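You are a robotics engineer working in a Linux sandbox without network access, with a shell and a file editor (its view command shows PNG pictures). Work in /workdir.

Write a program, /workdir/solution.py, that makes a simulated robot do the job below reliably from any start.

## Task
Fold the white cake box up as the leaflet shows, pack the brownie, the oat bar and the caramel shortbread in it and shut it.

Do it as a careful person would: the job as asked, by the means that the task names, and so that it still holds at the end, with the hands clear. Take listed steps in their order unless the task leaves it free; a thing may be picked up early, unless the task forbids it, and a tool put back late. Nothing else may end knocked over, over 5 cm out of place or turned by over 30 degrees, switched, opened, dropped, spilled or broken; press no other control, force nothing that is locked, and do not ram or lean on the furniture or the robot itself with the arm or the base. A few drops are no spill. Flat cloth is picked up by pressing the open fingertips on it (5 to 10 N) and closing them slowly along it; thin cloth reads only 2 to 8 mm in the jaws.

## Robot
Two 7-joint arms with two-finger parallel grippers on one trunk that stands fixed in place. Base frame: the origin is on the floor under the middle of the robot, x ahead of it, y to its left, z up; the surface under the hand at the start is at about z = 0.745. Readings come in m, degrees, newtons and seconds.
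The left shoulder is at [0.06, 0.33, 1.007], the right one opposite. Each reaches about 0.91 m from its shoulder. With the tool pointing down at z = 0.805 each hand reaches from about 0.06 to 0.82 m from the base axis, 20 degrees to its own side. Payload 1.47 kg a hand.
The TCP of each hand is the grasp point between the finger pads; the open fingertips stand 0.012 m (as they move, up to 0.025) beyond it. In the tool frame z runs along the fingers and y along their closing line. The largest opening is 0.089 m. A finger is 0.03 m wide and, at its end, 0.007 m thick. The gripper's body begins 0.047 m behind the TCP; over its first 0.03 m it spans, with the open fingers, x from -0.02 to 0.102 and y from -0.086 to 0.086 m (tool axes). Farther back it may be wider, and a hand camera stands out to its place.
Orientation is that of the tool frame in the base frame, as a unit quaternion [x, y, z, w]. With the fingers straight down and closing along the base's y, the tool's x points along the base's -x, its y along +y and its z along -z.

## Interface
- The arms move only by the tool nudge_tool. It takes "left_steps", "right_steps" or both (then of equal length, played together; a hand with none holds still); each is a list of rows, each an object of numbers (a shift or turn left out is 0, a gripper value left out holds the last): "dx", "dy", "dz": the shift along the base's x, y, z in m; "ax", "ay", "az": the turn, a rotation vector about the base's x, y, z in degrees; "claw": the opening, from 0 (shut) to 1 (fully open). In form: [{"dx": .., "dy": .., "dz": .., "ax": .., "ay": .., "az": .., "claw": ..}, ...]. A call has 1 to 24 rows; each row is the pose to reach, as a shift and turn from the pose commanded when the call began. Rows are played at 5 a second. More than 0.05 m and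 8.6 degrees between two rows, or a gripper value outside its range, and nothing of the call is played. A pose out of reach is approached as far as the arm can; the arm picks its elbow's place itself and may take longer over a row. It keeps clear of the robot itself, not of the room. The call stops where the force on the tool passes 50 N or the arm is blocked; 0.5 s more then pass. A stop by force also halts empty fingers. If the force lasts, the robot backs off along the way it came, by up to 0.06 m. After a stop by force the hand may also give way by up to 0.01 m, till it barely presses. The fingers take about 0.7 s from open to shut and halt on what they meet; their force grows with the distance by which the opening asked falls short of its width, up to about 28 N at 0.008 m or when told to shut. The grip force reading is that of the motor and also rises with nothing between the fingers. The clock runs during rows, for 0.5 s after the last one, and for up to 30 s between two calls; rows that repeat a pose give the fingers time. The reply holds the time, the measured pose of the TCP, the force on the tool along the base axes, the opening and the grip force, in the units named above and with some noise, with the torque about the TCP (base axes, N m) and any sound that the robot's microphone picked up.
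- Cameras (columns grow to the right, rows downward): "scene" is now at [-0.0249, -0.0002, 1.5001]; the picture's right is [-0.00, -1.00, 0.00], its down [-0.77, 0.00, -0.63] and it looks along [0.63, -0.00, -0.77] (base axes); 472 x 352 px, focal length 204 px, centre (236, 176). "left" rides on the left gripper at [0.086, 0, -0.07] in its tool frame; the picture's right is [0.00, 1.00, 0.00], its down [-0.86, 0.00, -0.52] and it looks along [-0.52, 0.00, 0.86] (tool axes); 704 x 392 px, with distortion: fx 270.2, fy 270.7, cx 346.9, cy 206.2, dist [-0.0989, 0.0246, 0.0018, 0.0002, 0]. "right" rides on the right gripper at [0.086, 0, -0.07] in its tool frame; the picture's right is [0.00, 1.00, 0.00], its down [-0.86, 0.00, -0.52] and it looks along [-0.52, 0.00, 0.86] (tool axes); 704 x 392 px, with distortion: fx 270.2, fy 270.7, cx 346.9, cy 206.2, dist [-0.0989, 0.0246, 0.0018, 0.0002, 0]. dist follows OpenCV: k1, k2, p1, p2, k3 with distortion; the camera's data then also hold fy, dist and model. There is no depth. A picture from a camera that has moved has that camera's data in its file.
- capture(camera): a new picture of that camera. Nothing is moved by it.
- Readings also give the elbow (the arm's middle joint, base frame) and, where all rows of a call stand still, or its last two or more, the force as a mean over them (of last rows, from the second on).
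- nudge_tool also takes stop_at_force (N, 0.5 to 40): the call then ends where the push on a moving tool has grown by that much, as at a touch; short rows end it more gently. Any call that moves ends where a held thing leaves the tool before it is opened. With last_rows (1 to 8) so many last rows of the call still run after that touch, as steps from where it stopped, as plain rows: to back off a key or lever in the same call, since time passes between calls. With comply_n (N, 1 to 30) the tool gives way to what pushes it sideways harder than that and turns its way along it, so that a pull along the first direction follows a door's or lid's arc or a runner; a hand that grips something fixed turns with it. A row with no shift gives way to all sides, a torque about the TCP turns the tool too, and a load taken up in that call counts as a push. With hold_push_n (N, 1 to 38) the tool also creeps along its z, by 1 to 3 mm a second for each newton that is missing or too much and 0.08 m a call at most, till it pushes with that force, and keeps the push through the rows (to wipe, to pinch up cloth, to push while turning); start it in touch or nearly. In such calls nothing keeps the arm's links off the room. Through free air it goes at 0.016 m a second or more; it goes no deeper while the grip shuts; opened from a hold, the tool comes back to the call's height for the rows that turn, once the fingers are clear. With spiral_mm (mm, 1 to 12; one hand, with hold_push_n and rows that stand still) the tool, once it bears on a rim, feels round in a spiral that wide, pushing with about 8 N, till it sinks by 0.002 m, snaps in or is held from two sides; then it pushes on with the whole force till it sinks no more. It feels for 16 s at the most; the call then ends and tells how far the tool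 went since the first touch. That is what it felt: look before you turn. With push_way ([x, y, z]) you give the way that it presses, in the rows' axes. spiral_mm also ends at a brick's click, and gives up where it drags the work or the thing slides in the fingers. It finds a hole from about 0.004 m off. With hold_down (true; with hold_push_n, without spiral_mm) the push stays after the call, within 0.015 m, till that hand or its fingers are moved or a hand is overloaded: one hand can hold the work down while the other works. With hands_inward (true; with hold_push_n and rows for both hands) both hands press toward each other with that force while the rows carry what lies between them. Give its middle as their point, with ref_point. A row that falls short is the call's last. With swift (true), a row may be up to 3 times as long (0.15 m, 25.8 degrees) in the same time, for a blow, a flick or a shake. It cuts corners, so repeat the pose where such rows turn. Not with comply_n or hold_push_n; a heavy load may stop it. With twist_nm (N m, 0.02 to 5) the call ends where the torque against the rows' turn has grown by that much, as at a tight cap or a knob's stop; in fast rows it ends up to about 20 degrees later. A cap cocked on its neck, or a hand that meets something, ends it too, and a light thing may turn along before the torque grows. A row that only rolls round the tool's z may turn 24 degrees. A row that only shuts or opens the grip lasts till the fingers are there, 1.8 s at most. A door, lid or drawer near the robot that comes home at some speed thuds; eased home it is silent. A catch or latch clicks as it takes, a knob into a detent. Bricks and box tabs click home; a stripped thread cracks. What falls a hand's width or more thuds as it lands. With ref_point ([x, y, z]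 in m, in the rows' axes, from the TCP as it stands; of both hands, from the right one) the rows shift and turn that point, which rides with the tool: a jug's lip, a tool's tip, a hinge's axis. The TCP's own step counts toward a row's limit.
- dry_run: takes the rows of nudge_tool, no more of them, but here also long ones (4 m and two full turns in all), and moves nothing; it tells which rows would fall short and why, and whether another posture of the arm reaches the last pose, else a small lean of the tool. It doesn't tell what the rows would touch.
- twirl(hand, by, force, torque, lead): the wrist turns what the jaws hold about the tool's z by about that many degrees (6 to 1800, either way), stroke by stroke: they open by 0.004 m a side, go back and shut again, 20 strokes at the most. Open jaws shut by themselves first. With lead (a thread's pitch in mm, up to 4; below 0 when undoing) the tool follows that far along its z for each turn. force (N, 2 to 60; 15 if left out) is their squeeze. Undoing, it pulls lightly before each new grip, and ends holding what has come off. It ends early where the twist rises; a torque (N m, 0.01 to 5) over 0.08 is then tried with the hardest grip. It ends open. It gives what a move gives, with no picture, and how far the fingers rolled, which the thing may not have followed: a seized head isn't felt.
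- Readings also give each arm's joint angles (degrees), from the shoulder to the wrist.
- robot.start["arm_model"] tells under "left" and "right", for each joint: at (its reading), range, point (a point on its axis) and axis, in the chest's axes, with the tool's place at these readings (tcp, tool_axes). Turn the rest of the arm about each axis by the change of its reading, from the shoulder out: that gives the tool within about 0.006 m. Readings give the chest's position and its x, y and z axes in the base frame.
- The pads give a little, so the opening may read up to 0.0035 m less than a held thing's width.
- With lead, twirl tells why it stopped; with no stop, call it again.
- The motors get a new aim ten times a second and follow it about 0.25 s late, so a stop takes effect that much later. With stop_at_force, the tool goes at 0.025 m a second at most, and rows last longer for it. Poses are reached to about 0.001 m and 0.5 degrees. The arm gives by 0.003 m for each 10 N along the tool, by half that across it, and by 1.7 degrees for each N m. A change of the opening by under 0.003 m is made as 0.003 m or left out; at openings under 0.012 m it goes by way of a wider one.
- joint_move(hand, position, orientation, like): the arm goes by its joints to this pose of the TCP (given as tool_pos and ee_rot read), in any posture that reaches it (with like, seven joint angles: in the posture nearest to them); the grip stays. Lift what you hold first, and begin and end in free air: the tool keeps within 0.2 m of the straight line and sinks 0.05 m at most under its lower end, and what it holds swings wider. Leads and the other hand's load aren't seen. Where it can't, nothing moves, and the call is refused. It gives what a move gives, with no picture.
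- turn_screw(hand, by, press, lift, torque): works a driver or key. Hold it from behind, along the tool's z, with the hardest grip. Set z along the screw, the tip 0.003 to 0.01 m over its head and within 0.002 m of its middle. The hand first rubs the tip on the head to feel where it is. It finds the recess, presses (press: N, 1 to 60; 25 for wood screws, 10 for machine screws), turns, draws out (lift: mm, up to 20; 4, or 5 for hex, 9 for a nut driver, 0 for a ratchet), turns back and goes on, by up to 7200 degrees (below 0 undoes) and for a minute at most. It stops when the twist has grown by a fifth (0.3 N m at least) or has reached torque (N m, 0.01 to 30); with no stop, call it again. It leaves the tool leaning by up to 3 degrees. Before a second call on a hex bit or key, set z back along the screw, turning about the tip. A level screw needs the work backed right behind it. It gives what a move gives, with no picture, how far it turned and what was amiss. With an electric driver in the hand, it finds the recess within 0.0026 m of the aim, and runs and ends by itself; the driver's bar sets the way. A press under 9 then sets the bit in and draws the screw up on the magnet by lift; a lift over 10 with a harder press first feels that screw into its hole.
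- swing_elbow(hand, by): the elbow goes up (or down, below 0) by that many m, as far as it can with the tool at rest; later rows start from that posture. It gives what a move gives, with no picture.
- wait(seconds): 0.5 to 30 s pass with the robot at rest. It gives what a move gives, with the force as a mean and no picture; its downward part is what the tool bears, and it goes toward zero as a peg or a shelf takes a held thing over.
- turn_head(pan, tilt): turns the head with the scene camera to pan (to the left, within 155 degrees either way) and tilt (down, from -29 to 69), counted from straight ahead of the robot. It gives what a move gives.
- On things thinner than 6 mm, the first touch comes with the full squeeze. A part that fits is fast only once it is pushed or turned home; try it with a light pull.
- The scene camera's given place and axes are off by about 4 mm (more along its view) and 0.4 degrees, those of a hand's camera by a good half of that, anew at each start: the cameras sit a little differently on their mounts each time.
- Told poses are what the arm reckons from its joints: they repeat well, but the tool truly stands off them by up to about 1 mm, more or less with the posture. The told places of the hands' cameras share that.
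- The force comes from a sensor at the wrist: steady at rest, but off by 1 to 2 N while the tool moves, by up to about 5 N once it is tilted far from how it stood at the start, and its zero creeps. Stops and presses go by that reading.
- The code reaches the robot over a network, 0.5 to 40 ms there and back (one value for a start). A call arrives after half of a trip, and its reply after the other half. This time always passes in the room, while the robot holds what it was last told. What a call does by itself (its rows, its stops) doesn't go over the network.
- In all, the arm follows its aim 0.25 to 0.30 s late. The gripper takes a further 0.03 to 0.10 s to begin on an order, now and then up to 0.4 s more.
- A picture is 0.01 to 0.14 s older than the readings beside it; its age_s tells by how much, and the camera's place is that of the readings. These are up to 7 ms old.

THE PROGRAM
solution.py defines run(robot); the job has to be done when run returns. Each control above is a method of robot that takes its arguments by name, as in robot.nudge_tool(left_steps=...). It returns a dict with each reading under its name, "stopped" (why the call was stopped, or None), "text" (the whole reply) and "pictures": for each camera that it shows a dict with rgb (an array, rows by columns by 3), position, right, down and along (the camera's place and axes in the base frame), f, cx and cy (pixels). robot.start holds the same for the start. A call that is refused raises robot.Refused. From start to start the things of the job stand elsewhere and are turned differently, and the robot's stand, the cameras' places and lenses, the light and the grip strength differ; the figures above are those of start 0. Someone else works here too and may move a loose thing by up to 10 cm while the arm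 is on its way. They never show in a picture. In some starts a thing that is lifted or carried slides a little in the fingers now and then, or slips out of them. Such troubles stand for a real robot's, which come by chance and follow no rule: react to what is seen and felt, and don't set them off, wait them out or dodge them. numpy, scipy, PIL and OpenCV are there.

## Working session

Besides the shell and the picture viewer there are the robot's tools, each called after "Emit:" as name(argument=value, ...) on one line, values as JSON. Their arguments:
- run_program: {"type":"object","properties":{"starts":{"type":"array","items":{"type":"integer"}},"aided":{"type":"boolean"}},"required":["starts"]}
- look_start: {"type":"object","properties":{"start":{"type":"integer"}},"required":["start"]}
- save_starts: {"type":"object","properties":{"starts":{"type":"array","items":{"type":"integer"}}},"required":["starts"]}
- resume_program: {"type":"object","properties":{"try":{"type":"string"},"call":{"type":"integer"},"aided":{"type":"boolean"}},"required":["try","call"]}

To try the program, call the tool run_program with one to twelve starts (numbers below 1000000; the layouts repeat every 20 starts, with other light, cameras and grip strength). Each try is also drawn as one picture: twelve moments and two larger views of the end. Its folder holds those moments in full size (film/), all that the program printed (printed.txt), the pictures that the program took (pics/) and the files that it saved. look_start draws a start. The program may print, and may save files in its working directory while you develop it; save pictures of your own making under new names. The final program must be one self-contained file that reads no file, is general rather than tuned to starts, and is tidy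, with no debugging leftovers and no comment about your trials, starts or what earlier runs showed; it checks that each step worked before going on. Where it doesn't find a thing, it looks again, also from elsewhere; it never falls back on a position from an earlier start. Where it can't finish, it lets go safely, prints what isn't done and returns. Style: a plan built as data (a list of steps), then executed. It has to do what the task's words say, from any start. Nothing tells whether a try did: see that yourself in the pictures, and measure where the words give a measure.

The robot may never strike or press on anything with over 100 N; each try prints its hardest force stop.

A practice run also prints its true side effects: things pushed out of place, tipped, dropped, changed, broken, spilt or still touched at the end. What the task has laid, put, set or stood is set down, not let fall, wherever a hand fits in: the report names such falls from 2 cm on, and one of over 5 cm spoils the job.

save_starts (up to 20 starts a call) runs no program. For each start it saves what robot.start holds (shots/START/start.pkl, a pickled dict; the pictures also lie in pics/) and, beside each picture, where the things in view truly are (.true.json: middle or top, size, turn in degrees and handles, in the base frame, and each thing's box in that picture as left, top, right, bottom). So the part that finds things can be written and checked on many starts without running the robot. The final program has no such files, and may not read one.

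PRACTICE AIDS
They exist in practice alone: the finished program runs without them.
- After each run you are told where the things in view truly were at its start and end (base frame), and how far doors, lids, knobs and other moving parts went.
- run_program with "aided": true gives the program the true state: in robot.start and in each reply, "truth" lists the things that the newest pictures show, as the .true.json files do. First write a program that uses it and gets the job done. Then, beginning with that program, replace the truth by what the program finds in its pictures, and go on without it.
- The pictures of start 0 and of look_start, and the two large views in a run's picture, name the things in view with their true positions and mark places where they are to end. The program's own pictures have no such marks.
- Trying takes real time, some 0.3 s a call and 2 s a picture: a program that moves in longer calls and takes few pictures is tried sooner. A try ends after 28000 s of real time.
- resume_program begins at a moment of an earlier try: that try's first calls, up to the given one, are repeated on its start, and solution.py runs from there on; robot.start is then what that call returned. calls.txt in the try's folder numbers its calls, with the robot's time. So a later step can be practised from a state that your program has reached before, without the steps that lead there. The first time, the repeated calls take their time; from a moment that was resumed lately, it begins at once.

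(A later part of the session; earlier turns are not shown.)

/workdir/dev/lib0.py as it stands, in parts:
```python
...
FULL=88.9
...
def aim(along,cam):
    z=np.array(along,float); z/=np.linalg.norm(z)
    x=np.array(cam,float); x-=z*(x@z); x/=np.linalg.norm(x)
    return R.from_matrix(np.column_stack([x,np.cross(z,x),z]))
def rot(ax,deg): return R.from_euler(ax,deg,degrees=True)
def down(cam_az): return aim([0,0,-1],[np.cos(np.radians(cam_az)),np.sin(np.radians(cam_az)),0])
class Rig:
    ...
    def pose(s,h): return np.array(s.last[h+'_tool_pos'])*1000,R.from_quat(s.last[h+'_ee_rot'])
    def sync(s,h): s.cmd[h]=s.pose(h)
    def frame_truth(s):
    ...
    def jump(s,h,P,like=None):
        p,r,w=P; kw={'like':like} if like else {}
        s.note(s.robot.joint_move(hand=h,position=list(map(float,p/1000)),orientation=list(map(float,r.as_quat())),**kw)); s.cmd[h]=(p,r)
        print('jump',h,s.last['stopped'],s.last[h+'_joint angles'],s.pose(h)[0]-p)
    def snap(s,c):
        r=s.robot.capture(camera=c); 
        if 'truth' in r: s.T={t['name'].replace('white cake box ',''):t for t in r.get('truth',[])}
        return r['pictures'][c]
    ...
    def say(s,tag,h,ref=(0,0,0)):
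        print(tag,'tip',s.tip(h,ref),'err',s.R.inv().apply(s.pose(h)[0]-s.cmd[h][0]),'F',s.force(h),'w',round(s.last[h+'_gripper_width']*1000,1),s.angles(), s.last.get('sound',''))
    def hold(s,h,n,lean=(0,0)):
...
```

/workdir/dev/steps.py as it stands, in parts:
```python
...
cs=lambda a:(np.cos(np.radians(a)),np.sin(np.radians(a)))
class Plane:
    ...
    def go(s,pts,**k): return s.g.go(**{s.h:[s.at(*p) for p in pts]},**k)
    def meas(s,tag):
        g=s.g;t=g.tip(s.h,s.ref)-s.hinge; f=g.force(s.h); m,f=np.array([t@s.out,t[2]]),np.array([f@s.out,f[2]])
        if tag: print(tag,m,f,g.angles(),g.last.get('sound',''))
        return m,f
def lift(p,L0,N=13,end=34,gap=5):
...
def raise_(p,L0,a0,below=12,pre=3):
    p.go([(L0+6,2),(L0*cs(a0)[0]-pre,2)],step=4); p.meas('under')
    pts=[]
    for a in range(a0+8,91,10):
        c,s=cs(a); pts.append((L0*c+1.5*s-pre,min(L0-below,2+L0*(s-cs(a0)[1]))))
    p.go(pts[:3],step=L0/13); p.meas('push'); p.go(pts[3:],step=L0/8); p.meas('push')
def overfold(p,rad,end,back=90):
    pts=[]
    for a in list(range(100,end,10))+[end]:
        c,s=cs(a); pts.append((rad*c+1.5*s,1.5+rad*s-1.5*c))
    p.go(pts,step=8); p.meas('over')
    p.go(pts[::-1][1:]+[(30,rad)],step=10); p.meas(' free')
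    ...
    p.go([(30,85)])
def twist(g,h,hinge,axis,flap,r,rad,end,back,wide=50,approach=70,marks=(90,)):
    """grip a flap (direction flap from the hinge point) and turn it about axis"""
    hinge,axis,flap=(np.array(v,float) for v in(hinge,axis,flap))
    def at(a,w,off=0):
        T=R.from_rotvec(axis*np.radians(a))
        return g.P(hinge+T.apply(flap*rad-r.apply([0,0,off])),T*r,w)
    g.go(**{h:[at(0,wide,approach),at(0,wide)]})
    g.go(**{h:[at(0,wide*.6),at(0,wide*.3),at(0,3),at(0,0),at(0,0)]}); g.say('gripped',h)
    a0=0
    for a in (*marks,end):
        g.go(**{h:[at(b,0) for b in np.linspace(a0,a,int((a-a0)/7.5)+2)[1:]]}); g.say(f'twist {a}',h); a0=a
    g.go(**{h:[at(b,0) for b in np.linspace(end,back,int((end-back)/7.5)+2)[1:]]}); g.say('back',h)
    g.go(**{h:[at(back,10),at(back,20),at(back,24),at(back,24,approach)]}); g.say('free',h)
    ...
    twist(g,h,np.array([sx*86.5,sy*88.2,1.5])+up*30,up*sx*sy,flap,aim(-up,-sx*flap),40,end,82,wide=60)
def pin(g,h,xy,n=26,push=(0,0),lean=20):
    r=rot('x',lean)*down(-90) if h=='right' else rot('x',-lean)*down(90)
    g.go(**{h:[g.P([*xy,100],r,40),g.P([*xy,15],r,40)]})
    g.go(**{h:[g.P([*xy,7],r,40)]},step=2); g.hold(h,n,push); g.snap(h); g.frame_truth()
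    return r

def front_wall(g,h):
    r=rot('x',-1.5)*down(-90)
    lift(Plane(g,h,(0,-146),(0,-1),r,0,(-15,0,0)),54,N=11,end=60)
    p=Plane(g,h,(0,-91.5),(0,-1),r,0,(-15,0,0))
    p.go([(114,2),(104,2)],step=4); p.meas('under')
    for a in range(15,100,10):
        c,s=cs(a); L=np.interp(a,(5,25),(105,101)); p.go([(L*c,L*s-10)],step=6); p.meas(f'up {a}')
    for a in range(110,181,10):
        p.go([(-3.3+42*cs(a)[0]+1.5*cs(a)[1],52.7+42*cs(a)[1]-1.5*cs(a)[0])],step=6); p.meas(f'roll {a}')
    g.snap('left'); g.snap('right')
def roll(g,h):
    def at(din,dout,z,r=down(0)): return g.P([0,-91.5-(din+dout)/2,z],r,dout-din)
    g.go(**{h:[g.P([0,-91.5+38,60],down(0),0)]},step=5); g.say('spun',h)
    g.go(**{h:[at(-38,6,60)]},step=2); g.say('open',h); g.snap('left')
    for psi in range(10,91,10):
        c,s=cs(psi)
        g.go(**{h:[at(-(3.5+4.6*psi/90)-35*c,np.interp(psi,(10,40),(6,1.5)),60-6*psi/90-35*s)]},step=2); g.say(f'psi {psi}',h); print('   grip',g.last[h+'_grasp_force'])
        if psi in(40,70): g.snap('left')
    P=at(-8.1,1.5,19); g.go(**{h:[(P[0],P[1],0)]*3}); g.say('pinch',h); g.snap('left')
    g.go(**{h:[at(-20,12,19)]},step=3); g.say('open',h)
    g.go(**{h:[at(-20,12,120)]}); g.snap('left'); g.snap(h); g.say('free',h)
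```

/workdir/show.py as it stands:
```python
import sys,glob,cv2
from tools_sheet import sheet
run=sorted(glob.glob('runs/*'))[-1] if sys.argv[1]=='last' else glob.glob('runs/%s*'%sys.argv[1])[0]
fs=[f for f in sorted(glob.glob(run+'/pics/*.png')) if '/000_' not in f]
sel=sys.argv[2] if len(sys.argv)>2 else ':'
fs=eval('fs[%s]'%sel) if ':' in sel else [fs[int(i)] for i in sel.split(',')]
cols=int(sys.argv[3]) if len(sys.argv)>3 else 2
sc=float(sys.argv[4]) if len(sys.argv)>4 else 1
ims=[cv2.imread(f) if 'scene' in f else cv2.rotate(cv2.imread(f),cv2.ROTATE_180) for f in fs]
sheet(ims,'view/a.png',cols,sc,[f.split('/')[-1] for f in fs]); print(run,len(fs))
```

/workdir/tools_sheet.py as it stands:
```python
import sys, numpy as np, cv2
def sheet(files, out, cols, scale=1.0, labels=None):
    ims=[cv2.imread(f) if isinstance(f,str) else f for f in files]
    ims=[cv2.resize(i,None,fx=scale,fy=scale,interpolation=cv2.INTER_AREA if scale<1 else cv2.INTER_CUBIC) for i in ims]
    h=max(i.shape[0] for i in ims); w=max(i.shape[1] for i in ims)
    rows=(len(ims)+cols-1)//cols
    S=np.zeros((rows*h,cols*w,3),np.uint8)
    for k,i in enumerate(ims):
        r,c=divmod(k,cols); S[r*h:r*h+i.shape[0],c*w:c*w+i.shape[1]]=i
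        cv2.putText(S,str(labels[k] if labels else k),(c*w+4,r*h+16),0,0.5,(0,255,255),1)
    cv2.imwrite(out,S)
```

Emit:
resume_program(try="019_start2", call=113, aided=true)

```text
start 2: the program ran to its end; ended at 217 s after 23 calls; force stops 0; side effects: cake box is still touched; picture: runs/020_start2/film.png
truly, at the start (base frame, m): white cake box middle [0.518, 0.152, 0.746], turned -1.0 degrees; brownie middle [0.614, -0.191, 0.765], turned 131.0 degrees; white cake box inside top [0.518, 0.153, 0.748], turned -1.0 degrees; oat bar middle [0.542, -0.245, 0.764], turned 124.0 degrees; caramel shortbread middle [0.469, -0.298, 0.764], turned 129.0 degrees; white cake box left side middle [0.406, 0.154, 0.746], turned to 0.0 degrees (shut 90.0, open 0.0); white cake box left front ear middle [0.403, 0.036, 0.746], turned to -0.0 degrees (shut 90.0, open 0.0); white cake box front wall middle [0.515, 0.034, 0.746], turned to -0.0 degrees (shut 90.0, open 0.0); white cake box wall top middle [0.515, 0.005, 0.746], turned to -0.0 degrees (shut 90.0, open 0.0); white cake box inner wall middle [0.514, -0.023, 0.746], turned to 0.0 degrees (shut 90.0, open 0.0); white cake box left back ear middle [0.408, 0.271, 0.746], turned to 0.0 degrees (shut 90.0, open 0.0); white cake box back wall middle [0.52, 0.269, 0.746], turned to -0.0 degrees (shut 90.0, open 0.0); white cake box right side middle [0.63, 0.149, 0.746], turned to 0.0 degrees (shut 90.0, open 0.0); serving slate middle [0.542, -0.245, 0.749], turned 127.0 degrees; white cake box right front ear middle [0.627, 0.032, 0.746], turned to -0.0 degrees (shut 90.0, open 0.0); white cake box right back ear middle [0.632, 0.266, 0.746], turned to 0.0 degrees (shut 90.0, open 0.0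)
truly, at the end (base frame, m): white cake box middle [0.512, 0.148, 0.746], turned -1.0 degrees; brownie middle [0.614, -0.191, 0.765], turned 131.0 degrees; white cake box inside top [0.512, 0.149, 0.748], turned -1.0 degrees; oat bar middle [0.542, -0.245, 0.764], turned 124.0 degrees; caramel shortbread middle [0.469, -0.298, 0.764], turned 129.0 degrees; white cake box back wall middle [0.514, 0.265, 0.747], turned to 0.3 degrees (shut 90.0, open 0.0); white cake box inner wall middle [0.51, 0.03, 0.815], turned to 58.4 degrees (shut 90.0, open 0.0); white cake box right back ear middle [0.61, 0.263, 0.77], turned to -9.5 degrees (shut 90.0, open 0.0); white cake box wall top middle [0.51, 0.022, 0.789], turned to 4.5 degrees (shut 90.0, open 0.0); white cake box right side middle [0.604, 0.146, 0.772], turned to 78.8 degrees (shut 90.0, open 0.0); white cake box left side middle [0.422, 0.149, 0.772], turned to 81.7 degrees (shut 90.0, open 0.0); white cake box left back ear middle [0.409, 0.262, 0.77], turned to -30.4 degrees (shut 90.0, open 0.0); white cake box front wall middle [0.51, 0.04, 0.766], turned to 50.9 degrees (shut 90.0, open 0.0); white cake box right front ear middle [0.574, 0.053, 0.777], turned to 78.4 degrees (shut 90.0, open 0.0); white cake box left front ear middle [0.449, 0.056, 0.776], turned to 80.7 degrees (shut 90.0, open 0.0); white cake box lid middle [0.515, 0.377, 0.747], turned to -0.3 degrees (shut 90.0, open 0.0)
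truly, parts that move: white cake box left side turns from 90 (shut) to 0 (open) degrees: 0 at the start, 0 to 85 on the way, 81.7 at the end; white cake box left front ear turns from 90 (shut) to 0 (open) degrees: -0 at the start, -0 to 98.7 on the way, 80.7 at the end; white cake box front wall turns from 90 (shut) to 0 (open) degrees: -0 at the start, -0 to 91.6 on the way, 50.9 at the end; white cake box wall top turns from 90 (shut) to 0 (open) degrees: -0 at the start, -0 to 15.4 on the way, 4.5 at the end; white cake box inner wall turns from 90 (shut) to 0 (open) degrees: 0 at the start, 0 to 100.8 on the way, 58.4 at the end; white cake box left back ear turns from 90 (shut) to 0 (open) degrees: 0 at the start, -30.6 to 0 on the way, -30.4 at the end; white cake box back wall turns from 90 (shut) to 0 (open) degrees: -0 at the start, -0 to 0.3 on the way, 0.3 at the end; white cake box right side turns from 90 (shut) to 0 (open) degrees: 0 at the start, 0 to 85.3 on the way, 78.8 at the end
frame [512.2 149.4 745. ] -0.74
[ 1.1 -0.1 -5.9]
spun tip [ -1.3 -53.4  60.8] err [-1.3  0.   0.8] F [-0.5  0.2  2.8] w 0.0 FW=90 IW=76 LFE=91 LS=81 RFE=92 RS=78 WT=14 | [0 0 1] -1 t0 
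open tip [ -1.4 -76.2  61.3] err [-1.4 -0.7  1.3] F [-0.9 -0.6  3.7] w 44.4 FW=58 IW=88 LFE=82 LS=81 RFE=81 RS=79 WT=13 | [0 0 1] -1 t0 
psi 10 tip [ -1.4 -74.9  59.3] err [-1.4  0.4  6. ] F [-3.5 -2.  10.4] w 45.2 FW=58 IW=93 LFE=82 LS=81 RFE=81 RS=79 WT=13 | [0 0 1] -1 t0 
   grip 1.9
psi 20 tip [ -1.5 -75.6  49.7] err [-1.5 -0.4  2.6] F [-1.8 -1.1  4.8] w 45.2 FW=75 IW=92 LFE=86 LS=81 RFE=106 RS=80 WT=13 | [0 0 1] -1 t0 
   grip 1.5
psi 30 tip [ -1.1 -72.5  47.2] err [-1.2  2.7  6.2] F [-1.1  1.5  9.1] w 42.3 FW=77 IW=92 LFE=87 LS=81 RFE=104 RS=81 WT=12 | [0 0 1] -1 t0 
   grip 5.8
psi 40 tip [ -0.8 -70.4  42.9] err [-1.   5.5  7.7] F [-0.2  4.  10.5] w 38.3 FW=76 IW=92 LFE=87 LS=81 RFE=103 RS=81 WT=12 | [0 0 1] -1 t0 
   grip 5.9
psi 50 tip [ -0.5 -70.8  40.7] err [-0.8  6.7 10.5] F [-1.4  5.7 13. ] w 36.0 FW=74 IW=94 LFE=86 LS=82 RFE=100 RS=82 WT=12 | [0 0 1] -1 t0 
   grip 7.6
psi 60 tip [ -0.7 -70.   37.6] err [-1.   9.7 11.6] F [ 0.7 10.2 12.5] w 31.6 FW=72 IW=96 LFE=86 LS=83 RFE=97 RS=83 WT=12 | [0 0 1] -1 t0 
   grip 6.9
psi 70 tip [ -0.7 -70.4  36.8] err [-1.  11.8 14.1] F [-0.6 12.  15.9] w 29.6 FW=71 IW=98 LFE=86 LS=83 RFE=95 RS=83 WT=12 | [0 0 1] -1 t0 
   grip 13.5
psi 80 tip [ -0.4 -72.   36.3] err [-0.7 12.9 15.8] F [ 0.  13.7 16.5] w 29.6 FW=70 IW=99 LFE=86 LS=84 RFE=94 RS=84 WT=12 | [0 0 1] -1 t0 
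   grip 12.9
psi 90 tip [ -0.5 -72.9  35.7] err [-0.8 14.7 16.6] F [-0.8 14.8 17.6] w 29.6 FW=69 IW=100 LFE=86 LS=84 RFE=93 RS=85 WT=12 | [ 0 -1  1] -1 t0 
   grip 13.4
pinch tip [ -0.7 -73.9  35.3] err [-1.  13.7 16.2] F [-1.  13.8 17.1] w 29.6 FW=68 IW=101 LFE=86 LS=85 RFE=92 RS=85 WT=12 | [ 0 -1  1] -1 t0 
open tip [ -0.8 -83.8  25.6] err [-0.9  3.6  6.1] F [0.2 3.7 7.9] w 38.0 FW=61 IW=101 LFE=85 LS=84 RFE=85 RS=84 WT=11 | [ 0 -1  1] -1 t0 
  NOTE ['stopped in row 3 (right hand): the held thing left the tool; the commanded pose is now the measured one']
free tip [  0.5 -88.  120.1] err [ 0.5 -0.5  0.1] F [-0.2  0.1  0. ] w 31.3 FW=51 IW=58 LFE=81 LS=82 RFE=78 RS=79 WT=4 | [ 0 -1  1] -1 t0
```

```bash
cd /workdir; python3 show.py last -6: 2 1
```

```text
runs/020_start2 6
```

View /workdir/view/a.png

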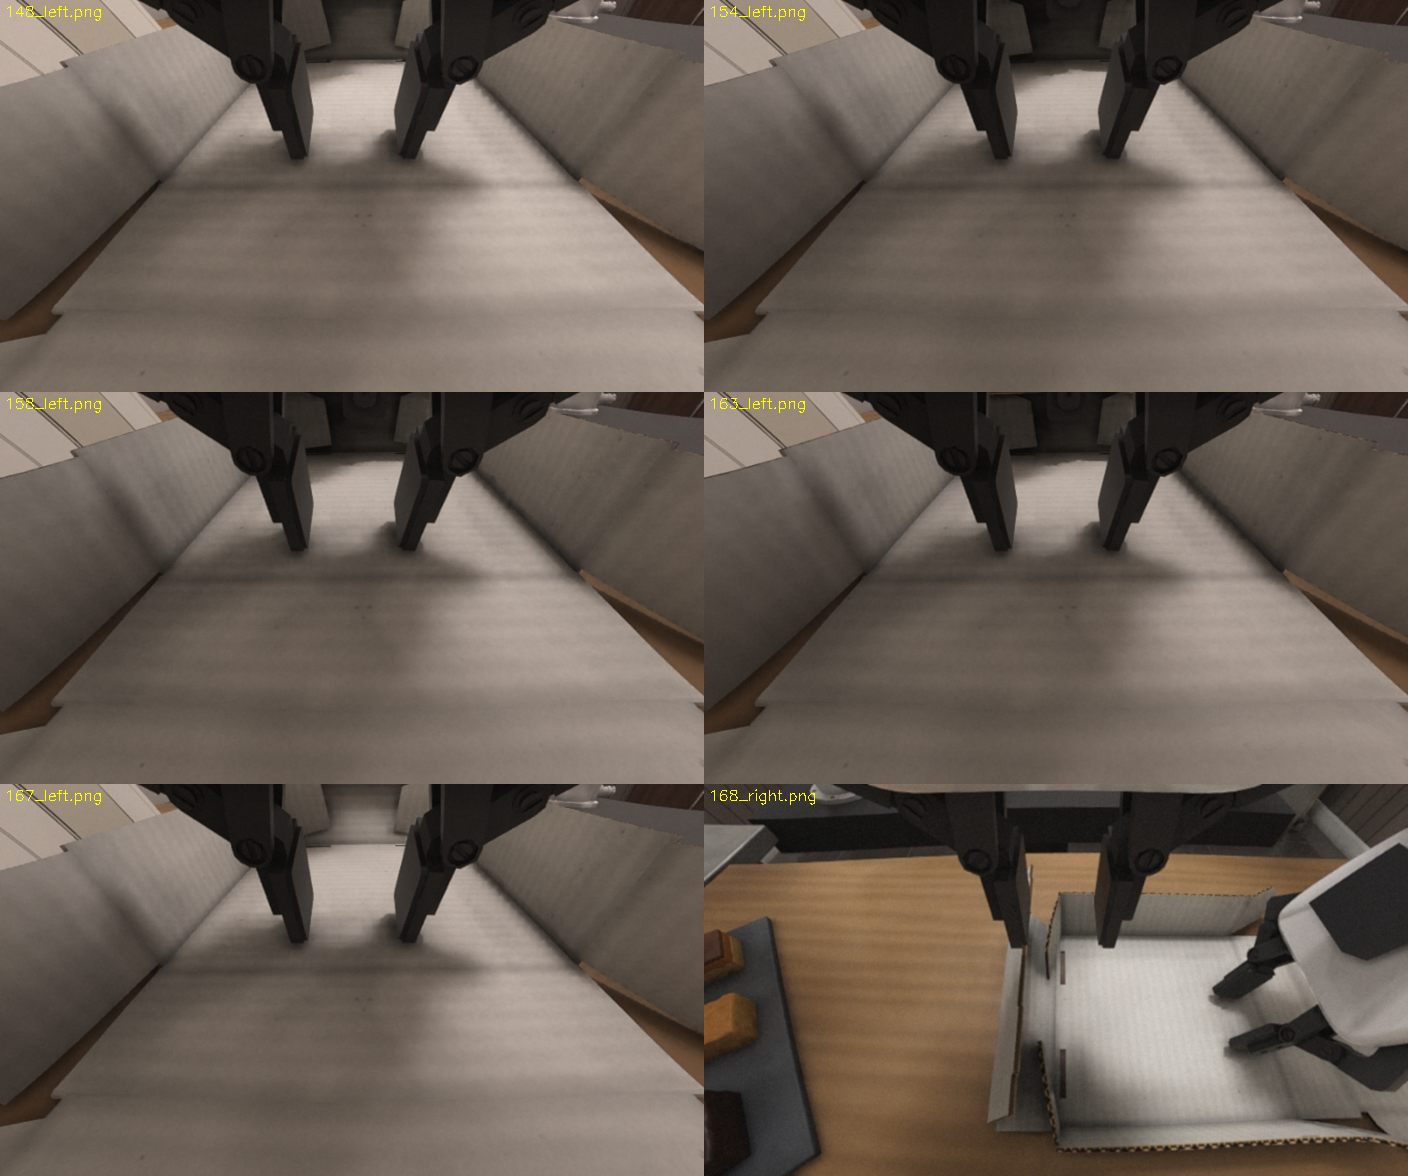

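```bash
cd /workdir; tail -1 runs/020*/calls.txt
python3 - <<'E'
s=open('/workdir/dev/steps.py').read()
a=s.index("def roll(")
s=s[:a]+'''def roll(g,h,bend=55):
    def at(din,dout,z,r=down(0)): return g.P([0,-91.5-(din+dout)/2,z],r,dout-din)
    def push(fw,b,rho=35):
        q=51.2*np.array(cs(fw))+6.6*np.array(cs(fw+10))+rho*np.array(cs(fw+b))+1.5*np.array(cs(fw+b-90))+[0,1.5]
        return at(q[0]+7,q[0]+67,q[1])
    g.go(**{h:[at(55,115,120),at(55,115,78)]})
    for fw in (50,60,70,80,90): g.go(**{h:[push(fw,bend)]},step=6); g.say(f'fw {fw}',h)
    for b in (65,75): g.go(**{h:[push(90,b)]},step=6); g.say(f'b {b}',h)
    g.go(**{h:[at(-36,16,61)]},step=4); g.say('level',h)
    for psi in range(10,91,10):
        c,s=cs(psi)
        g.go(**{h:[at(-(2+6*psi/90)-36*c,np.interp(psi,(10,30),(12,1.5)),60-6*psi/90-36*s)]},step=2); g.say(f'psi {psi}',h); print('   grip',g.last[h+'_grasp_force'])
    P=at(-8.1,1.5,18); g.go(**{h:[(P[0],P[1],0)]*3}); g.say('pinch',h); g.snap('left')
    g.go(**{h:[at(-20,12,19)]},step=3); g.say('open',h)
    g.go(**{h:[at(-40,30,19),at(-40,30,120)]}); g.snap('left'); g.snap(h); g.say('free',h)
'''
open('/workdir/dev/steps.py','w').write(s)
E
cat > dev/e5.py <<'E'
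def run(robot):
    g=Rig(robot); g.snap('left'); g.snap('right');  g.frame_truth(); g.w['left']=40
    g.show=('FW','WT','IW','LS','RS','LFE','RFE')
    roll(g,'right',62)
E
cat dev/lib0.py dev/steps.py dev/e5.py > solution.py
```

```text
136 217.3 s capture
```

Emit:
resume_program(try="020_start2", call=136, aided=true)

```text
start 2: the program ran to its end; ended at 243 s after 26 calls; force stops 0; side effects: cake box is still touched; picture: runs/021_start2/film.png
truly, at the start (base frame, m): white cake box middle [0.518, 0.152, 0.746], turned -1.0 degrees; brownie middle [0.614, -0.191, 0.765], turned 131.0 degrees; white cake box inside top [0.518, 0.153, 0.748], turned -1.0 degrees; oat bar middle [0.542, -0.245, 0.764], turned 124.0 degrees; caramel shortbread middle [0.469, -0.298, 0.764], turned 129.0 degrees; white cake box left side middle [0.406, 0.154, 0.746], turned to 0.0 degrees (shut 90.0, open 0.0); white cake box left front ear middle [0.403, 0.036, 0.746], turned to -0.0 degrees (shut 90.0, open 0.0); white cake box front wall middle [0.515, 0.034, 0.746], turned to -0.0 degrees (shut 90.0, open 0.0); white cake box wall top middle [0.515, 0.005, 0.746], turned to -0.0 degrees (shut 90.0, open 0.0); white cake box inner wall middle [0.514, -0.023, 0.746], turned to 0.0 degrees (shut 90.0, open 0.0); white cake box left back ear middle [0.408, 0.271, 0.746], turned to 0.0 degrees (shut 90.0, open 0.0); white cake box back wall middle [0.52, 0.269, 0.746], turned to -0.0 degrees (shut 90.0, open 0.0); white cake box right side middle [0.63, 0.149, 0.746], turned to 0.0 degrees (shut 90.0, open 0.0); serving slate middle [0.542, -0.245, 0.749], turned 127.0 degrees; white cake box right front ear middle [0.627, 0.032, 0.746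], turned to -0.0 degrees (shut 90.0, open 0.0); white cake box right back ear middle [0.632, 0.266, 0.746], turned to 0.0 degrees (shut 90.0, open 0.0)
truly, at the end (base frame, m): white cake box middle [0.512, 0.148, 0.746], turned -1.0 degrees; brownie middle [0.614, -0.191, 0.765], turned 131.0 degrees; white cake box inside top [0.512, 0.149, 0.748], turned -1.0 degrees; oat bar middle [0.542, -0.245, 0.764], turned 124.0 degrees; caramel shortbread middle [0.469, -0.298, 0.764], turned 129.0 degrees; white cake box back wall middle [0.514, 0.265, 0.747], turned to 0.3 degrees (shut 90.0, open 0.0); white cake box inner wall middle [0.511, 0.034, 0.815], turned to 62.4 degrees (shut 90.0, open 0.0); white cake box wall top middle [0.511, 0.023, 0.79], turned to 3.8 degrees (shut 90.0, open 0.0); white cake box right back ear middle [0.61, 0.263, 0.77], turned to -9.5 degrees (shut 90.0, open 0.0); white cake box right side middle [0.604, 0.146, 0.772], turned to 78.8 degrees (shut 90.0, open 0.0); white cake box left side middle [0.422, 0.149, 0.772], turned to 81.7 degrees (shut 90.0, open 0.0); white cake box left back ear middle [0.409, 0.262, 0.77], turned to -30.4 degrees (shut 90.0, open 0.0); white cake box front wall middle [0.511, 0.041, 0.767], turned to 52.7 degrees (shut 90.0, open 0.0); white cake box left front ear middle [0.45, 0.056, 0.776], turned to 81.2 degrees (shut 90.0, open 0.0); white cake box right front ear middle [0.574, 0.053, 0.777], turned to 79.1 degrees (shut 90.0, open 0.0); white cake box lid middle [0.515, 0.377, 0.747], turned to -0.4 degrees (shut 90.0, open 0.0)
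truly, parts that move: white cake box left side turns from 90 (shut) to 0 (open) degrees: 0 at the start, 0 to 86.5 on the way, 81.7 at the end; white cake box left front ear turns from 90 (shut) to 0 (open) degrees: -0 at the start, -0 to 111.1 on the way, 81.2 at the end; white cake box front wall turns from 90 (shut) to 0 (open) degrees: -0 at the start, -0 to 93.1 on the way, 52.7 at the end; white cake box wall top turns from 90 (shut) to 0 (open) degrees: -0 at the start, -0 to 13.8 on the way, 3.8 at the end; white cake box inner wall turns from 90 (shut) to 0 (open) degrees: 0 at the start, 0 to 100.8 on the way, 62.4 at the end; white cake box left back ear turns from 90 (shut) to 0 (open) degrees: 0 at the start, -30.5 to 0 on the way, -30.4 at the end; white cake box back wall turns from 90 (shut) to 0 (open) degrees: -0 at the start, -0 to 0.3 on the way, 0.3 at the end; white cake box right side turns from 90 (shut) to 0 (open) degrees: 0 at the start, 0 to 85.3 on the way, 78.8 at the end
=5 | [0 0 1] -1 t0 
fw 80 tip [  -0.2 -110.6   80.8] err [-0.2  0.2 -0.5] F [-0.6 -0.4  0.3] w 60.0 FW=74 IW=67 LFE=86 LS=81 RFE=85 RS=76 WT=6 | [0 0 1] -1 t0 
fw 90 tip [ -0.  -96.9  77.5] err [-0.1  0.3  0.5] F [-0.3 -0.5  0.4] w 60.0 FW=79 IW=71 LFE=87 LS=81 RFE=86 RS=76 WT=6 | [0 0 1] -1 t0 
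b 65 tip [ -0.4 -96.2  75.4] err [-0.4  0.1  0. ] F [-0.3 -0.5  0.7] w 60.0 FW=79 IW=74 LFE=87 LS=81 RFE=86 RS=76 WT=7 | [0 0 1] -1 t0 
b 75 tip [ -0.3 -94.3  70. ] err [-0.3 -0.3  0.3] F [-0.2 -0.3  1.1] w 60.0 FW=79 IW=80 LFE=87 LS=81 RFE=86 RS=76 WT=8 | [0 0 1] -1 t0 
level tip [ -0.1 -80.2  63.3] err [-0.2  1.3  2.4] F [-0.1  0.5  3.4] w 51.6 FW=88 IW=81 LFE=89 LS=81 RFE=99 RS=77 WT=8 | [0 0 1] -1 t0 
psi 10 tip [ -0.1 -75.1  58.9] err [-0.2  3.2  5.4] F [-0.7  1.3  7.2] w 52.5 FW=91 IW=83 LFE=93 LS=81 RFE=104 RS=78 WT=8 | [0 0 1] -1 t0 
   grip 1.4
psi 20 tip [  0.  -69.1  55.9] err [-0.2  6.8  9.3] F [-1.7  3.2 11.6] w 45.5 FW=92 IW=84 LFE=102 LS=81 RFE=106 RS=79 WT=8 | [0 0 1] -1 t0 
   grip 3.2
psi 30 tip [ -0.  -68.9  54.7] err [-0.2  5.3 14.4] F [-6.1 -2.1 20.8] w 40.3 FW=93 IW=85 LFE=111 LS=81 RFE=108 RS=80 WT=9 | [0 0 1] -1 t0 
   grip 10.1
psi 40 tip [  0.2 -69.4  54.5] err [ 0.   6.4 19.8] F [-8.8 -3.6 28.3] w 39.7 FW=93 IW=86 LFE=111 LS=81 RFE=108 RS=81 WT=9 | [0 0 1] -1 t0 
   grip 16.0
psi 50 tip [  0.5 -70.4  53.8] err [ 0.3  7.2 24. ] F [-11.4  -5.5  35.4] w 38.9 FW=93 IW=87 LFE=111 LS=82 RFE=108 RS=81 WT=9 | [0 0 1] -1 t0 
   grip 19.0
psi 60 tip [  0.5 -70.7  52.7] err [ 0.3  8.9 27. ] F [-11.   -5.   38.7] w 38.9 FW=92 IW=89 LFE=110 LS=82 RFE=107 RS=82 WT=9 | [0 0 1] -1 t0 
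   grip 19.8
psi 70 tip [  0.8 -71.3  51.5] err [ 0.5 10.6 29. ] F [-12.2  -3.3  40.9] w 38.9 FW=92 IW=91 LFE=110 LS=83 RFE=106 RS=82 WT=9 | [0 0 1] -1 t0 
   grip 19.6
psi 80 tip [  0.8 -71.7  51. ] err [ 0.5 13.  30.8] F [-10.3   0.5  41.3] w 38.3 FW=92 IW=94 LFE=109 LS=84 RFE=106 RS=83 WT=7 | [0 0 1] -1 t0 
   grip 18.8
psi 90 tip [  0.9 -72.5  49.9] err [ 0.7 14.6 31.2] F [-9.6  3.8 39.8] w 38.0 FW=92 IW=96 LFE=108 LS=84 RFE=105 RS=83 WT=6 | [0 0 1] -1 t0 
   grip 18.1
pinch tip [  1.  -72.6  48.3] err [ 0.8 14.5 29.6] F [-8.6  3.2 38.7] w 37.7 FW=92 IW=98 LFE=108 LS=85 RFE=104 RS=84 WT=7 | [0 0 1] -1 t0 
open tip [  1.  -73.4  46.2] err [ 0.8 13.  26.7] F [-8.3  2.7 35.2] w 37.7 FW=91 IW=99 LFE=107 LS=86 RFE=103 RS=85 | [0 0 1] -1 t0 
free tip [ -0.6 -86.3 120.2] err [-0.6  0.2  0.3] F [-0.6  0.2  0. ] w 69.6 FW=53 IW=62 LFE=81 LS=82 RFE=79 RS=79 WT=4 | [0 0 1] -1 t0
```

```bash
cd /workdir; head -12 runs/021*/printed.txt; python3 show.py last -2: 2 1
```

```text
frame [512.2 147.7 745. ] -0.68
fw 50 tip [  -0.5 -152.5   79. ] err [-0.5  0.6 -0.5] F [-0.3 -0.4 -0.1] w 60.0 FW=52 IW=60 LFE=81 LS=81 RFE=79 RS=78 WT=4 | [0 0 1] -1 t0 
fw 60 tip [  -0.2 -138.5   82.7] err [-0.3  0.7  0.1] F [-0.3 -0.5  0.3] w 60.0 FW=60 IW=60 LFE=83 LS=81 RFE=81 RS=77 WT=4 | [0 0 1] -1 t0 
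fw 70 tip [  -0.2 -125.    82.9] err [-0.2 -0.1 -0.3] F [-0.2 -0.4  0.1] w 60.0 FW=65 IW=65 LFE=84 LS=81 RFE=82 RS=76 WT=5 | [0 0 1] -1 t0 
fw 80 tip [  -0.2 -110.6   80.8] err [-0.2  0.2 -0.5] F [-0.6 -0.4  0.3] w 60.0 FW=74 IW=67 LFE=86 LS=81 RFE=85 RS=76 WT=6 | [0 0 1] -1 t0 
fw 90 tip [ -0.  -96.9  77.5] err [-0.1  0.3  0.5] F [-0.3 -0.5  0.4] w 60.0 FW=79 IW=71 LFE=87 LS=81 RFE=86 RS=76 WT=6 | [0 0 1] -1 t0 
b 65 tip [ -0.4 -96.2  75.4] err [-0.4  0.1  0. ] F [-0.3 -0.5  0.7] w 60.0 FW=79 IW=74 LFE=87 LS=81 RFE=86 RS=76 WT=7 | [0 0 1] -1 t0 
b 75 tip [ -0.3 -94.3  70. ] err [-0.3 -0.3  0.3] F [-0.2 -0.3  1.1] w 60.0 FW=79 IW=80 LFE=87 LS=81 RFE=86 RS=76 WT=8 | [0 0 1] -1 t0 
level tip [ -0.1 -80.2  63.3] err [-0.2  1.3  2.4] F [-0.1  0.5  3.4] w 51.6 FW=88 IW=81 LFE=89 LS=81 RFE=99 RS=77 WT=8 | [0 0 1] -1 t0 
psi 10 tip [ -0.1 -75.1  58.9] err [-0.2  3.2  5.4] F [-0.7  1.3  7.2] w 52.5 FW=91 IW=83 LFE=93 LS=81 RFE=104 RS=78 WT=8 | [0 0 1] -1 t0 
   grip 1.4
psi 20 tip [  0.  -69.1  55.9] err [-0.2  6.8  9.3] F [-1.7  3.2 11.6] w 45.5 FW=92 IW=84 LFE=102 LS=81 RFE=106 RS=79 WT=8 | [0 0 1] -1 t0 
runs/021_start2 2
```

View /workdir/view/a.png

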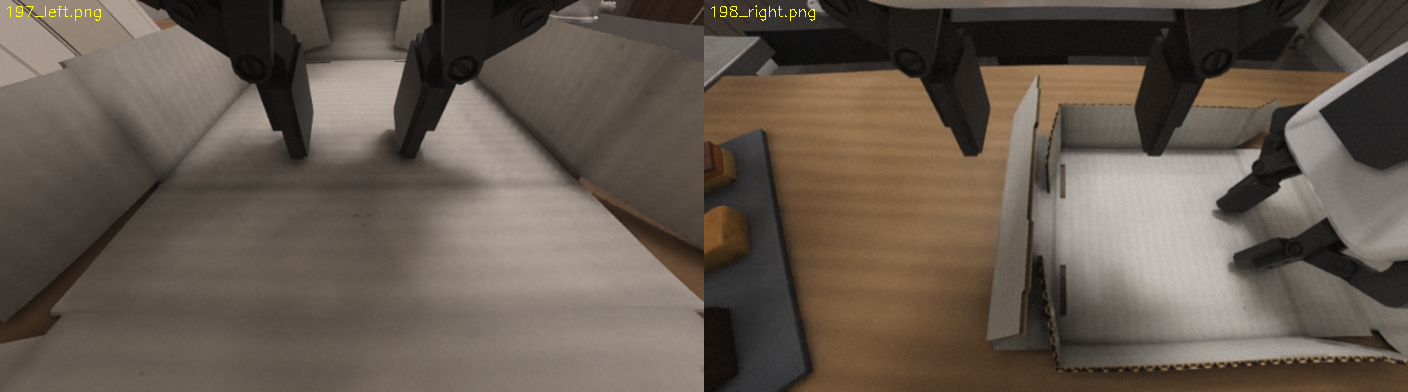

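```bash
cd /workdir
cat > dev/e5.py <<'E'
def run(robot):
    g=Rig(robot); g.snap('left'); g.snap('right');  g.frame_truth(); g.w['right']=40; g.w['left']=0
    g.show=('RS','RFE')
    p=Plane(g,'left',(86.5,20),(1,0),rot('y',1.5)*down(0),0,(-15,0,0))
    arc=lambda A:[(40*cs(a)[0]+1.5*cs(a)[1],1.5+40*cs(a)[1]-1.5*cs(a)[0]) for a in A]
    for i in range(10):
        p.go(arc(range(70,150,13)),step=30); m=g.T['right side']['now']; p.go(arc(range(135,60,-13)),step=30); p.meas(f'{i} max {m}')
    for i in range(3):
        p.go(arc([110,125,140,148,148,135,120,105]*3),step=30); m=g.T['right side']['now']; p.go(arc(range(100,60,-13)),step=30); p.meas(f'part {i} max {m}')
E
cat dev/lib0.py dev/steps.py dev/e5.py > solution.py
```

```text
(no output)
```

Emit:
resume_program(try="016_start2", call=21, aided=true)

```text
start 2: the program ran to its end; ended at 102 s after 30 calls; force stops 0; side effects: cake box is still touched; picture: runs/022_start2/film.png
truly, at the start (base frame, m): white cake box middle [0.518, 0.152, 0.746], turned -1.0 degrees; brownie middle [0.614, -0.191, 0.765], turned 131.0 degrees; white cake box inside top [0.518, 0.153, 0.748], turned -1.0 degrees; oat bar middle [0.542, -0.245, 0.764], turned 124.0 degrees; caramel shortbread middle [0.469, -0.298, 0.764], turned 129.0 degrees; white cake box left side middle [0.406, 0.154, 0.746], turned to 0.0 degrees (shut 90.0, open 0.0); white cake box left front ear middle [0.403, 0.036, 0.746], turned to -0.0 degrees (shut 90.0, open 0.0); white cake box front wall middle [0.515, 0.034, 0.746], turned to -0.0 degrees (shut 90.0, open 0.0); white cake box wall top middle [0.515, 0.005, 0.746], turned to -0.0 degrees (shut 90.0, open 0.0); white cake box inner wall middle [0.514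, -0.023, 0.746], turned to 0.0 degrees (shut 90.0, open 0.0); white cake box left back ear middle [0.408, 0.271, 0.746], turned to 0.0 degrees (shut 90.0, open 0.0); white cake box back wall middle [0.52, 0.269, 0.746], turned to -0.0 degrees (shut 90.0, open 0.0); white cake box right side middle [0.63, 0.149, 0.746], turned to 0.0 degrees (shut 90.0, open 0.0); serving slate middle [0.542, -0.245, 0.749], turned 127.0 degrees; white cake box right front ear middle [0.627, 0.032, 0.746], turned to -0.0 degrees (shut 90.0, open 0.0); white cake box right back ear middle [0.632, 0.266, 0.746], turned to 0.0 degrees (shut 90.0, open 0.0)
truly, at the end (base frame, m): white cake box middle [0.517, 0.153, 0.746], turned -1.0 degrees; brownie middle [0.614, -0.191, 0.765], turned 131.0 degrees; white cake box inside top [0.517, 0.154, 0.748], turned -1.0 degrees; oat bar middle [0.542, -0.245, 0.764], turned 124.0 degrees; caramel shortbread middle [0.469, -0.298, 0.764], turned 129.0 degrees; white cake box right side middle [0.607, 0.152, 0.772], turned to 81.0 degrees (shut 90.0, open 0.0); white cake box front wall middle [0.516, 0.035, 0.747], turned to 0.0 degrees (shut 90.0, open 0.0); white cake box right back ear middle [0.609, 0.268, 0.772], turned to -0.9 degrees (shut 90.0, open 0.0); white cake box left side middle [0.405, 0.154, 0.747], turned to 0.1 degrees (shut 90.0, open 0.0); white cake box wall top middle [0.515, 0.007, 0.747], turned to -0.0 degrees (shut 90.0, open 0.0); white cake box right front ear middle [0.607, 0.034, 0.772], turned to -0.9 degrees (shut 90.0, open 0.0); white cake box back wall middle [0.518, 0.27, 0.746], turned to 0.1 degrees (shut 90.0, open 0.0); white cake box left front ear middle [0.404, 0.036, 0.747], turned to 0.0 degrees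 (shut 90.0, open 0.0); white cake box inner wall middle [0.515, -0.022, 0.747], turned to -0.0 degrees (shut 90.0, open 0.0); white cake box left back ear middle [0.406, 0.271, 0.747], turned to 0.1 degrees (shut 90.0, open 0.0); cake box leaflet middle [0.856, 0.161, 0.878], turned -94.0 degrees
truly, parts that move: white cake box left side turns from 90 (shut) to 0 (open) degrees: 0 at the start, 0 to 0.1 on the way, 0.1 at the end; white cake box left front ear turns from 90 (shut) to 0 (open) degrees: -0 at the start, -0 to -0 on the way, 0 at the end; white cake box front wall turns from 90 (shut) to 0 (open) degrees: -0 at the start, -0 to 0.1 on the way, 0 at the end; white cake box wall top turns from 90 (shut) to 0 (open) degrees: -0 at the start, -0 to -0 on the way, -0 at the end; white cake box inner wall turns from 90 (shut) to 0 (open) degrees: 0 at the start, 0 to 0 on the way, -0 at the end; white cake box left back ear turns from 90 (shut) to 0 (open) degrees: 0 at the start, 0 to 0.1 on the way, 0.1 at the end; white cake box back wall turns from 90 (shut) to 0 (open) degrees: -0 at the start, -0 to 0.1 on the way, 0.1 at the end; white cake box right side turns from 90 (shut) to 0 (open) degrees: 0 at the start, 0 to 137.7 on the way, 81 at the end
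frame [516.8 152.8 745. ] -0.64
0 max 137.2 [15.1 38.9] [0.6 0.3] RFE=-1 RS=74 | [0 0 1] -1 t0 
1 max 137.1 [15.  38.4] [-0.2  0.1] RFE=-1 RS=75 | [0 0 1] -1 t0 
2 max 137.4 [14.8 38.3] [ 0.1 -0.3] RFE=-1 RS=76 | [0 0 1] -1 t0 
3 max 137.3 [15.1 38.9] [0.1 0.3] RFE=-1 RS=78 | [0 0 1] -1 t0 
4 max 137.6 [14.7 39. ] [ 0.2 -0.4] RFE=-1 RS=79 | [0 0 1] -1 t0 
5 max 137.6 [14.8 38.6] [0.1 0.1] RFE=-1 RS=79 | [0 0 1] -1 t0 
6 max 137.5 [14.9 39. ] [0.3 0. ] RFE=-1 RS=80 | [0 0 1] -1 t0 
7 max 137.4 [14.6 38.5] [ 0.2 -0.1] RFE=-1 RS=80 | [0 0 1] -1 t0 
8 max 137.4 [15.1 38.5] [-0.  -0.1] RFE=-1 RS=80 | [0 0 1] -1 t0 
9 max 137.7 [15.2 39.1] [0. 0.] RFE=-1 RS=81 | [0 0 1] -1 t0 
part 0 max 105.0 [20.5 36.1] [0.  0.5] RFE=-1 RS=81 | [0 0 1] -1 t0 
part 1 max 104.9 [20.8 35.9] [-0.2  0.2] RFE=-1 RS=81 | [0 0 1] -1 t0 
part 2 max 105.6 [20.7 35.9] [0.1 0.2] RFE=-1 RS=81 | [0 0 1] -1 t0
```

```bash
cd /workdir
python3 - <<'E'
s=open('/workdir/dev/steps.py').read()
a=s.index("def overfold("); b=s.index("def twist(")
s=s[:a]+'''def overfold(p,end,cycles):
    on=lambda a,rad=40:np.array([rad*cs(a)[0]+1.5*cs(a)[1],1.5+rad*cs(a)[1]-1.5*cs(a)[0]])
    want=on(end); cmd=want-[0,5]
    for c in range(cycles):
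        p.go([on(a) for a in range(80 if c else 100,141,12)]+[(on(140)+cmd)/2,cmd],step=10)
        for k in range(3):
            e=want-p.meas('')[0]
            if e[1]>-1: break
            cmd=cmd+e*[1,1.1]; p.go([cmd],step=2)
        p.meas(f'over {k}')
        p.go([on(a) for a in range(140,60,-12)],step=15); p.meas(' free')
def side(g,h,sx,r,y=20,n=3,end=159):
    p=Plane(g,h,(sx*86.5,y),(sx,0),r,0,(-15,0,0))
    g.show=('LS','LFE') if sx<0 else ('RS','RFE')
    lift(p,51.5); raise_(p,51.5,6,pre=4)
    overfold(p,end,n)
    p.go([(20,85)])
'''+s[b:]
a=s.index("def twist("); b=s.index("def pin(")
s=s[:a]+'''def twist(g,h,hinge,axis,flap,r,rad,first,end,back,cycles=1,wide=50,approach=70):
    """grip a flap (direction flap from the hinge point) and turn it about axis"""
    hinge,axis,flap=(np.array(v,float) for v in(hinge,axis,flap))
    def at(a,w,off=0):
        T=R.from_rotvec(axis*np.radians(a))
        return g.P(hinge+T.apply(flap*rad-r.apply([0,0,off])),T*r,w)
    arc=lambda a,b:[at(x,0) for x in np.linspace(a,b,int(abs(b-a)/8)+2)[1:]]
    g.go(**{h:[at(first,wide,approach),at(first,wide)]})
    g.go(**{h:[at(first,wide*k) for k in(.75,.5,.25,.05,0,0)]}); g.say('gripped',h)
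    for c in range(cycles):
        g.go(**{h:arc(back if c else first,end)}); g.say('twist',h)
        g.go(**{h:arc(end,back)})
    g.go(**{h:[at(back,10),at(back,20),at(back,24),at(back,24,approach)]}); g.say('free',h)
def ear(g,h,sx,sy,end=160,lean=3,cycles=3):
    g.show=[('L' if sx<0 else 'R')+x for x in('S','FE' if sy<0 else 'BE')]
    up=np.array([sx*cs(lean)[1],0,cs(lean)[0]]); flap=np.array([0,sy,0.])
    twist(g,h,np.array([sx*86.5,sy*88.2,1.5])+up*33,up*sx*sy,flap,aim(-up,-sx*flap),46,-15,end,86,cycles,wide=80)
'''+s[b:]
a=s.index("def pin("); b=s.index("def front_wall(")
s=s[:a]+'''def pin(g,h,xy,n=26,push=(0,0),lean=20):
    r=rot('x',lean)*down(-90) if h=='right' else rot('x',-lean)*down(90)
    g.go(**{h:[g.P([*xy,100],r,0),g.P([*xy,15],r,0)]})
    g.go(**{h:[g.P([*xy,7],r,0)]},step=2); g.hold(h,n,push); g.snap(h); g.frame_truth()
    return r
def unpin(g,h,z=100):
    p,r=g.cmd[h]; q=g.pose(h)[0]
    g.go(**{h:[(p+[0,0,4],r,0),(p+[0,0,8],r,0),(p+[0,0,12],r,0),(p+[0,0,16],r,0),(p+[0,0,z],r,0)]}); g.sync(h)
'''+s[b:]
a=s.index("def front_wall("); b=s.index("def roll(")
s=s[:a]+'''def front_wall(g,h):
    g.show=('FW','WT','IW','LS','RS','LFE','RFE')
    r=rot('x',-1.5)*down(-90)
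    lift(Plane(g,h,(0,-146),(0,-1),r,0,(-15,0,0)),54,N=11,end=60)
    p=Plane(g,h,(0,-91.5),(0,-1),r,0,(-15,0,0))
    p.go([(114,2),(104,2)],step=4)
    p.go([(L*cs(a)[0],L*cs(a)[1]-10) for a in range(15,100,10) for L in[np.interp(a,(5,25),(105,101))]],step=10); p.meas('up')
    pts=[(-3.3+42*cs(a)[0]+1.5*cs(a)[1],52.7+42*cs(a)[1]-1.5*cs(a)[0]) for a in range(110,171,10)]
    p.go(pts,step=8); p.meas('level')
    p.go(pts[::-1]+[(10,92),(55,85),(55,130)],step=20); p.meas('free')
'''+s[b:]
open('/workdir/dev/steps.py','w').write(s)
E
cat > dev/e6.py <<'E'
def run(robot):
    g=Rig(robot); g.frame_truth()
    rL=down(0); rR=down(-90)
    g.jump('right',g.P([0,-200,200],rR,FULL),like=[30,20,0,90,0,70,130])
    g.jump('left',g.P([0,150,200],rL,FULL),like=[20,20,0,90,0,70,0])
    g.snap('right'); g.snap('left'); g.frame_truth()
    g.go(left=[g.P([140,80,100],rL,0)])
    rH=pin(g,'right',(0,-15),push=(6,0))
    side(g,'left',1,rot('y',1.5)*rL); unpin(g,'right')
    g.go(left=[g.P([50,200,120],down(90),0)],right=[g.P([-60,-160,120],down(0),0),g.P([-150,-160,120],down(90),0),g.P([-160,-100,120],down(180),0)])
    rH=pin(g,'left',(0,15),push=(-6,0))
    side(g,'right',-1,rot('y',-1.5)*down(180),y=-20)
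    g.go(right=[g.P([-130,-130,100],down(90),0),g.P([-130,-130,100],down(0),0),g.P([-130,-130,100],rR,0)])
    unpin(g,'left',20); pin(g,'left',(0,60),24,push=(0,-4))
    ear(g,'right',-1,-1); ear(g,'right',1,-1)
    g.go(right=[g.P([0,-200,100],rR,0)]); g.snap('right'); g.frame_truth()
    front_wall(g,'right'); g.snap('right')
    roll(g,'right',50)
E
cat dev/lib0.py dev/steps.py dev/e6.py > solution.py
```

```text
(no output)
```

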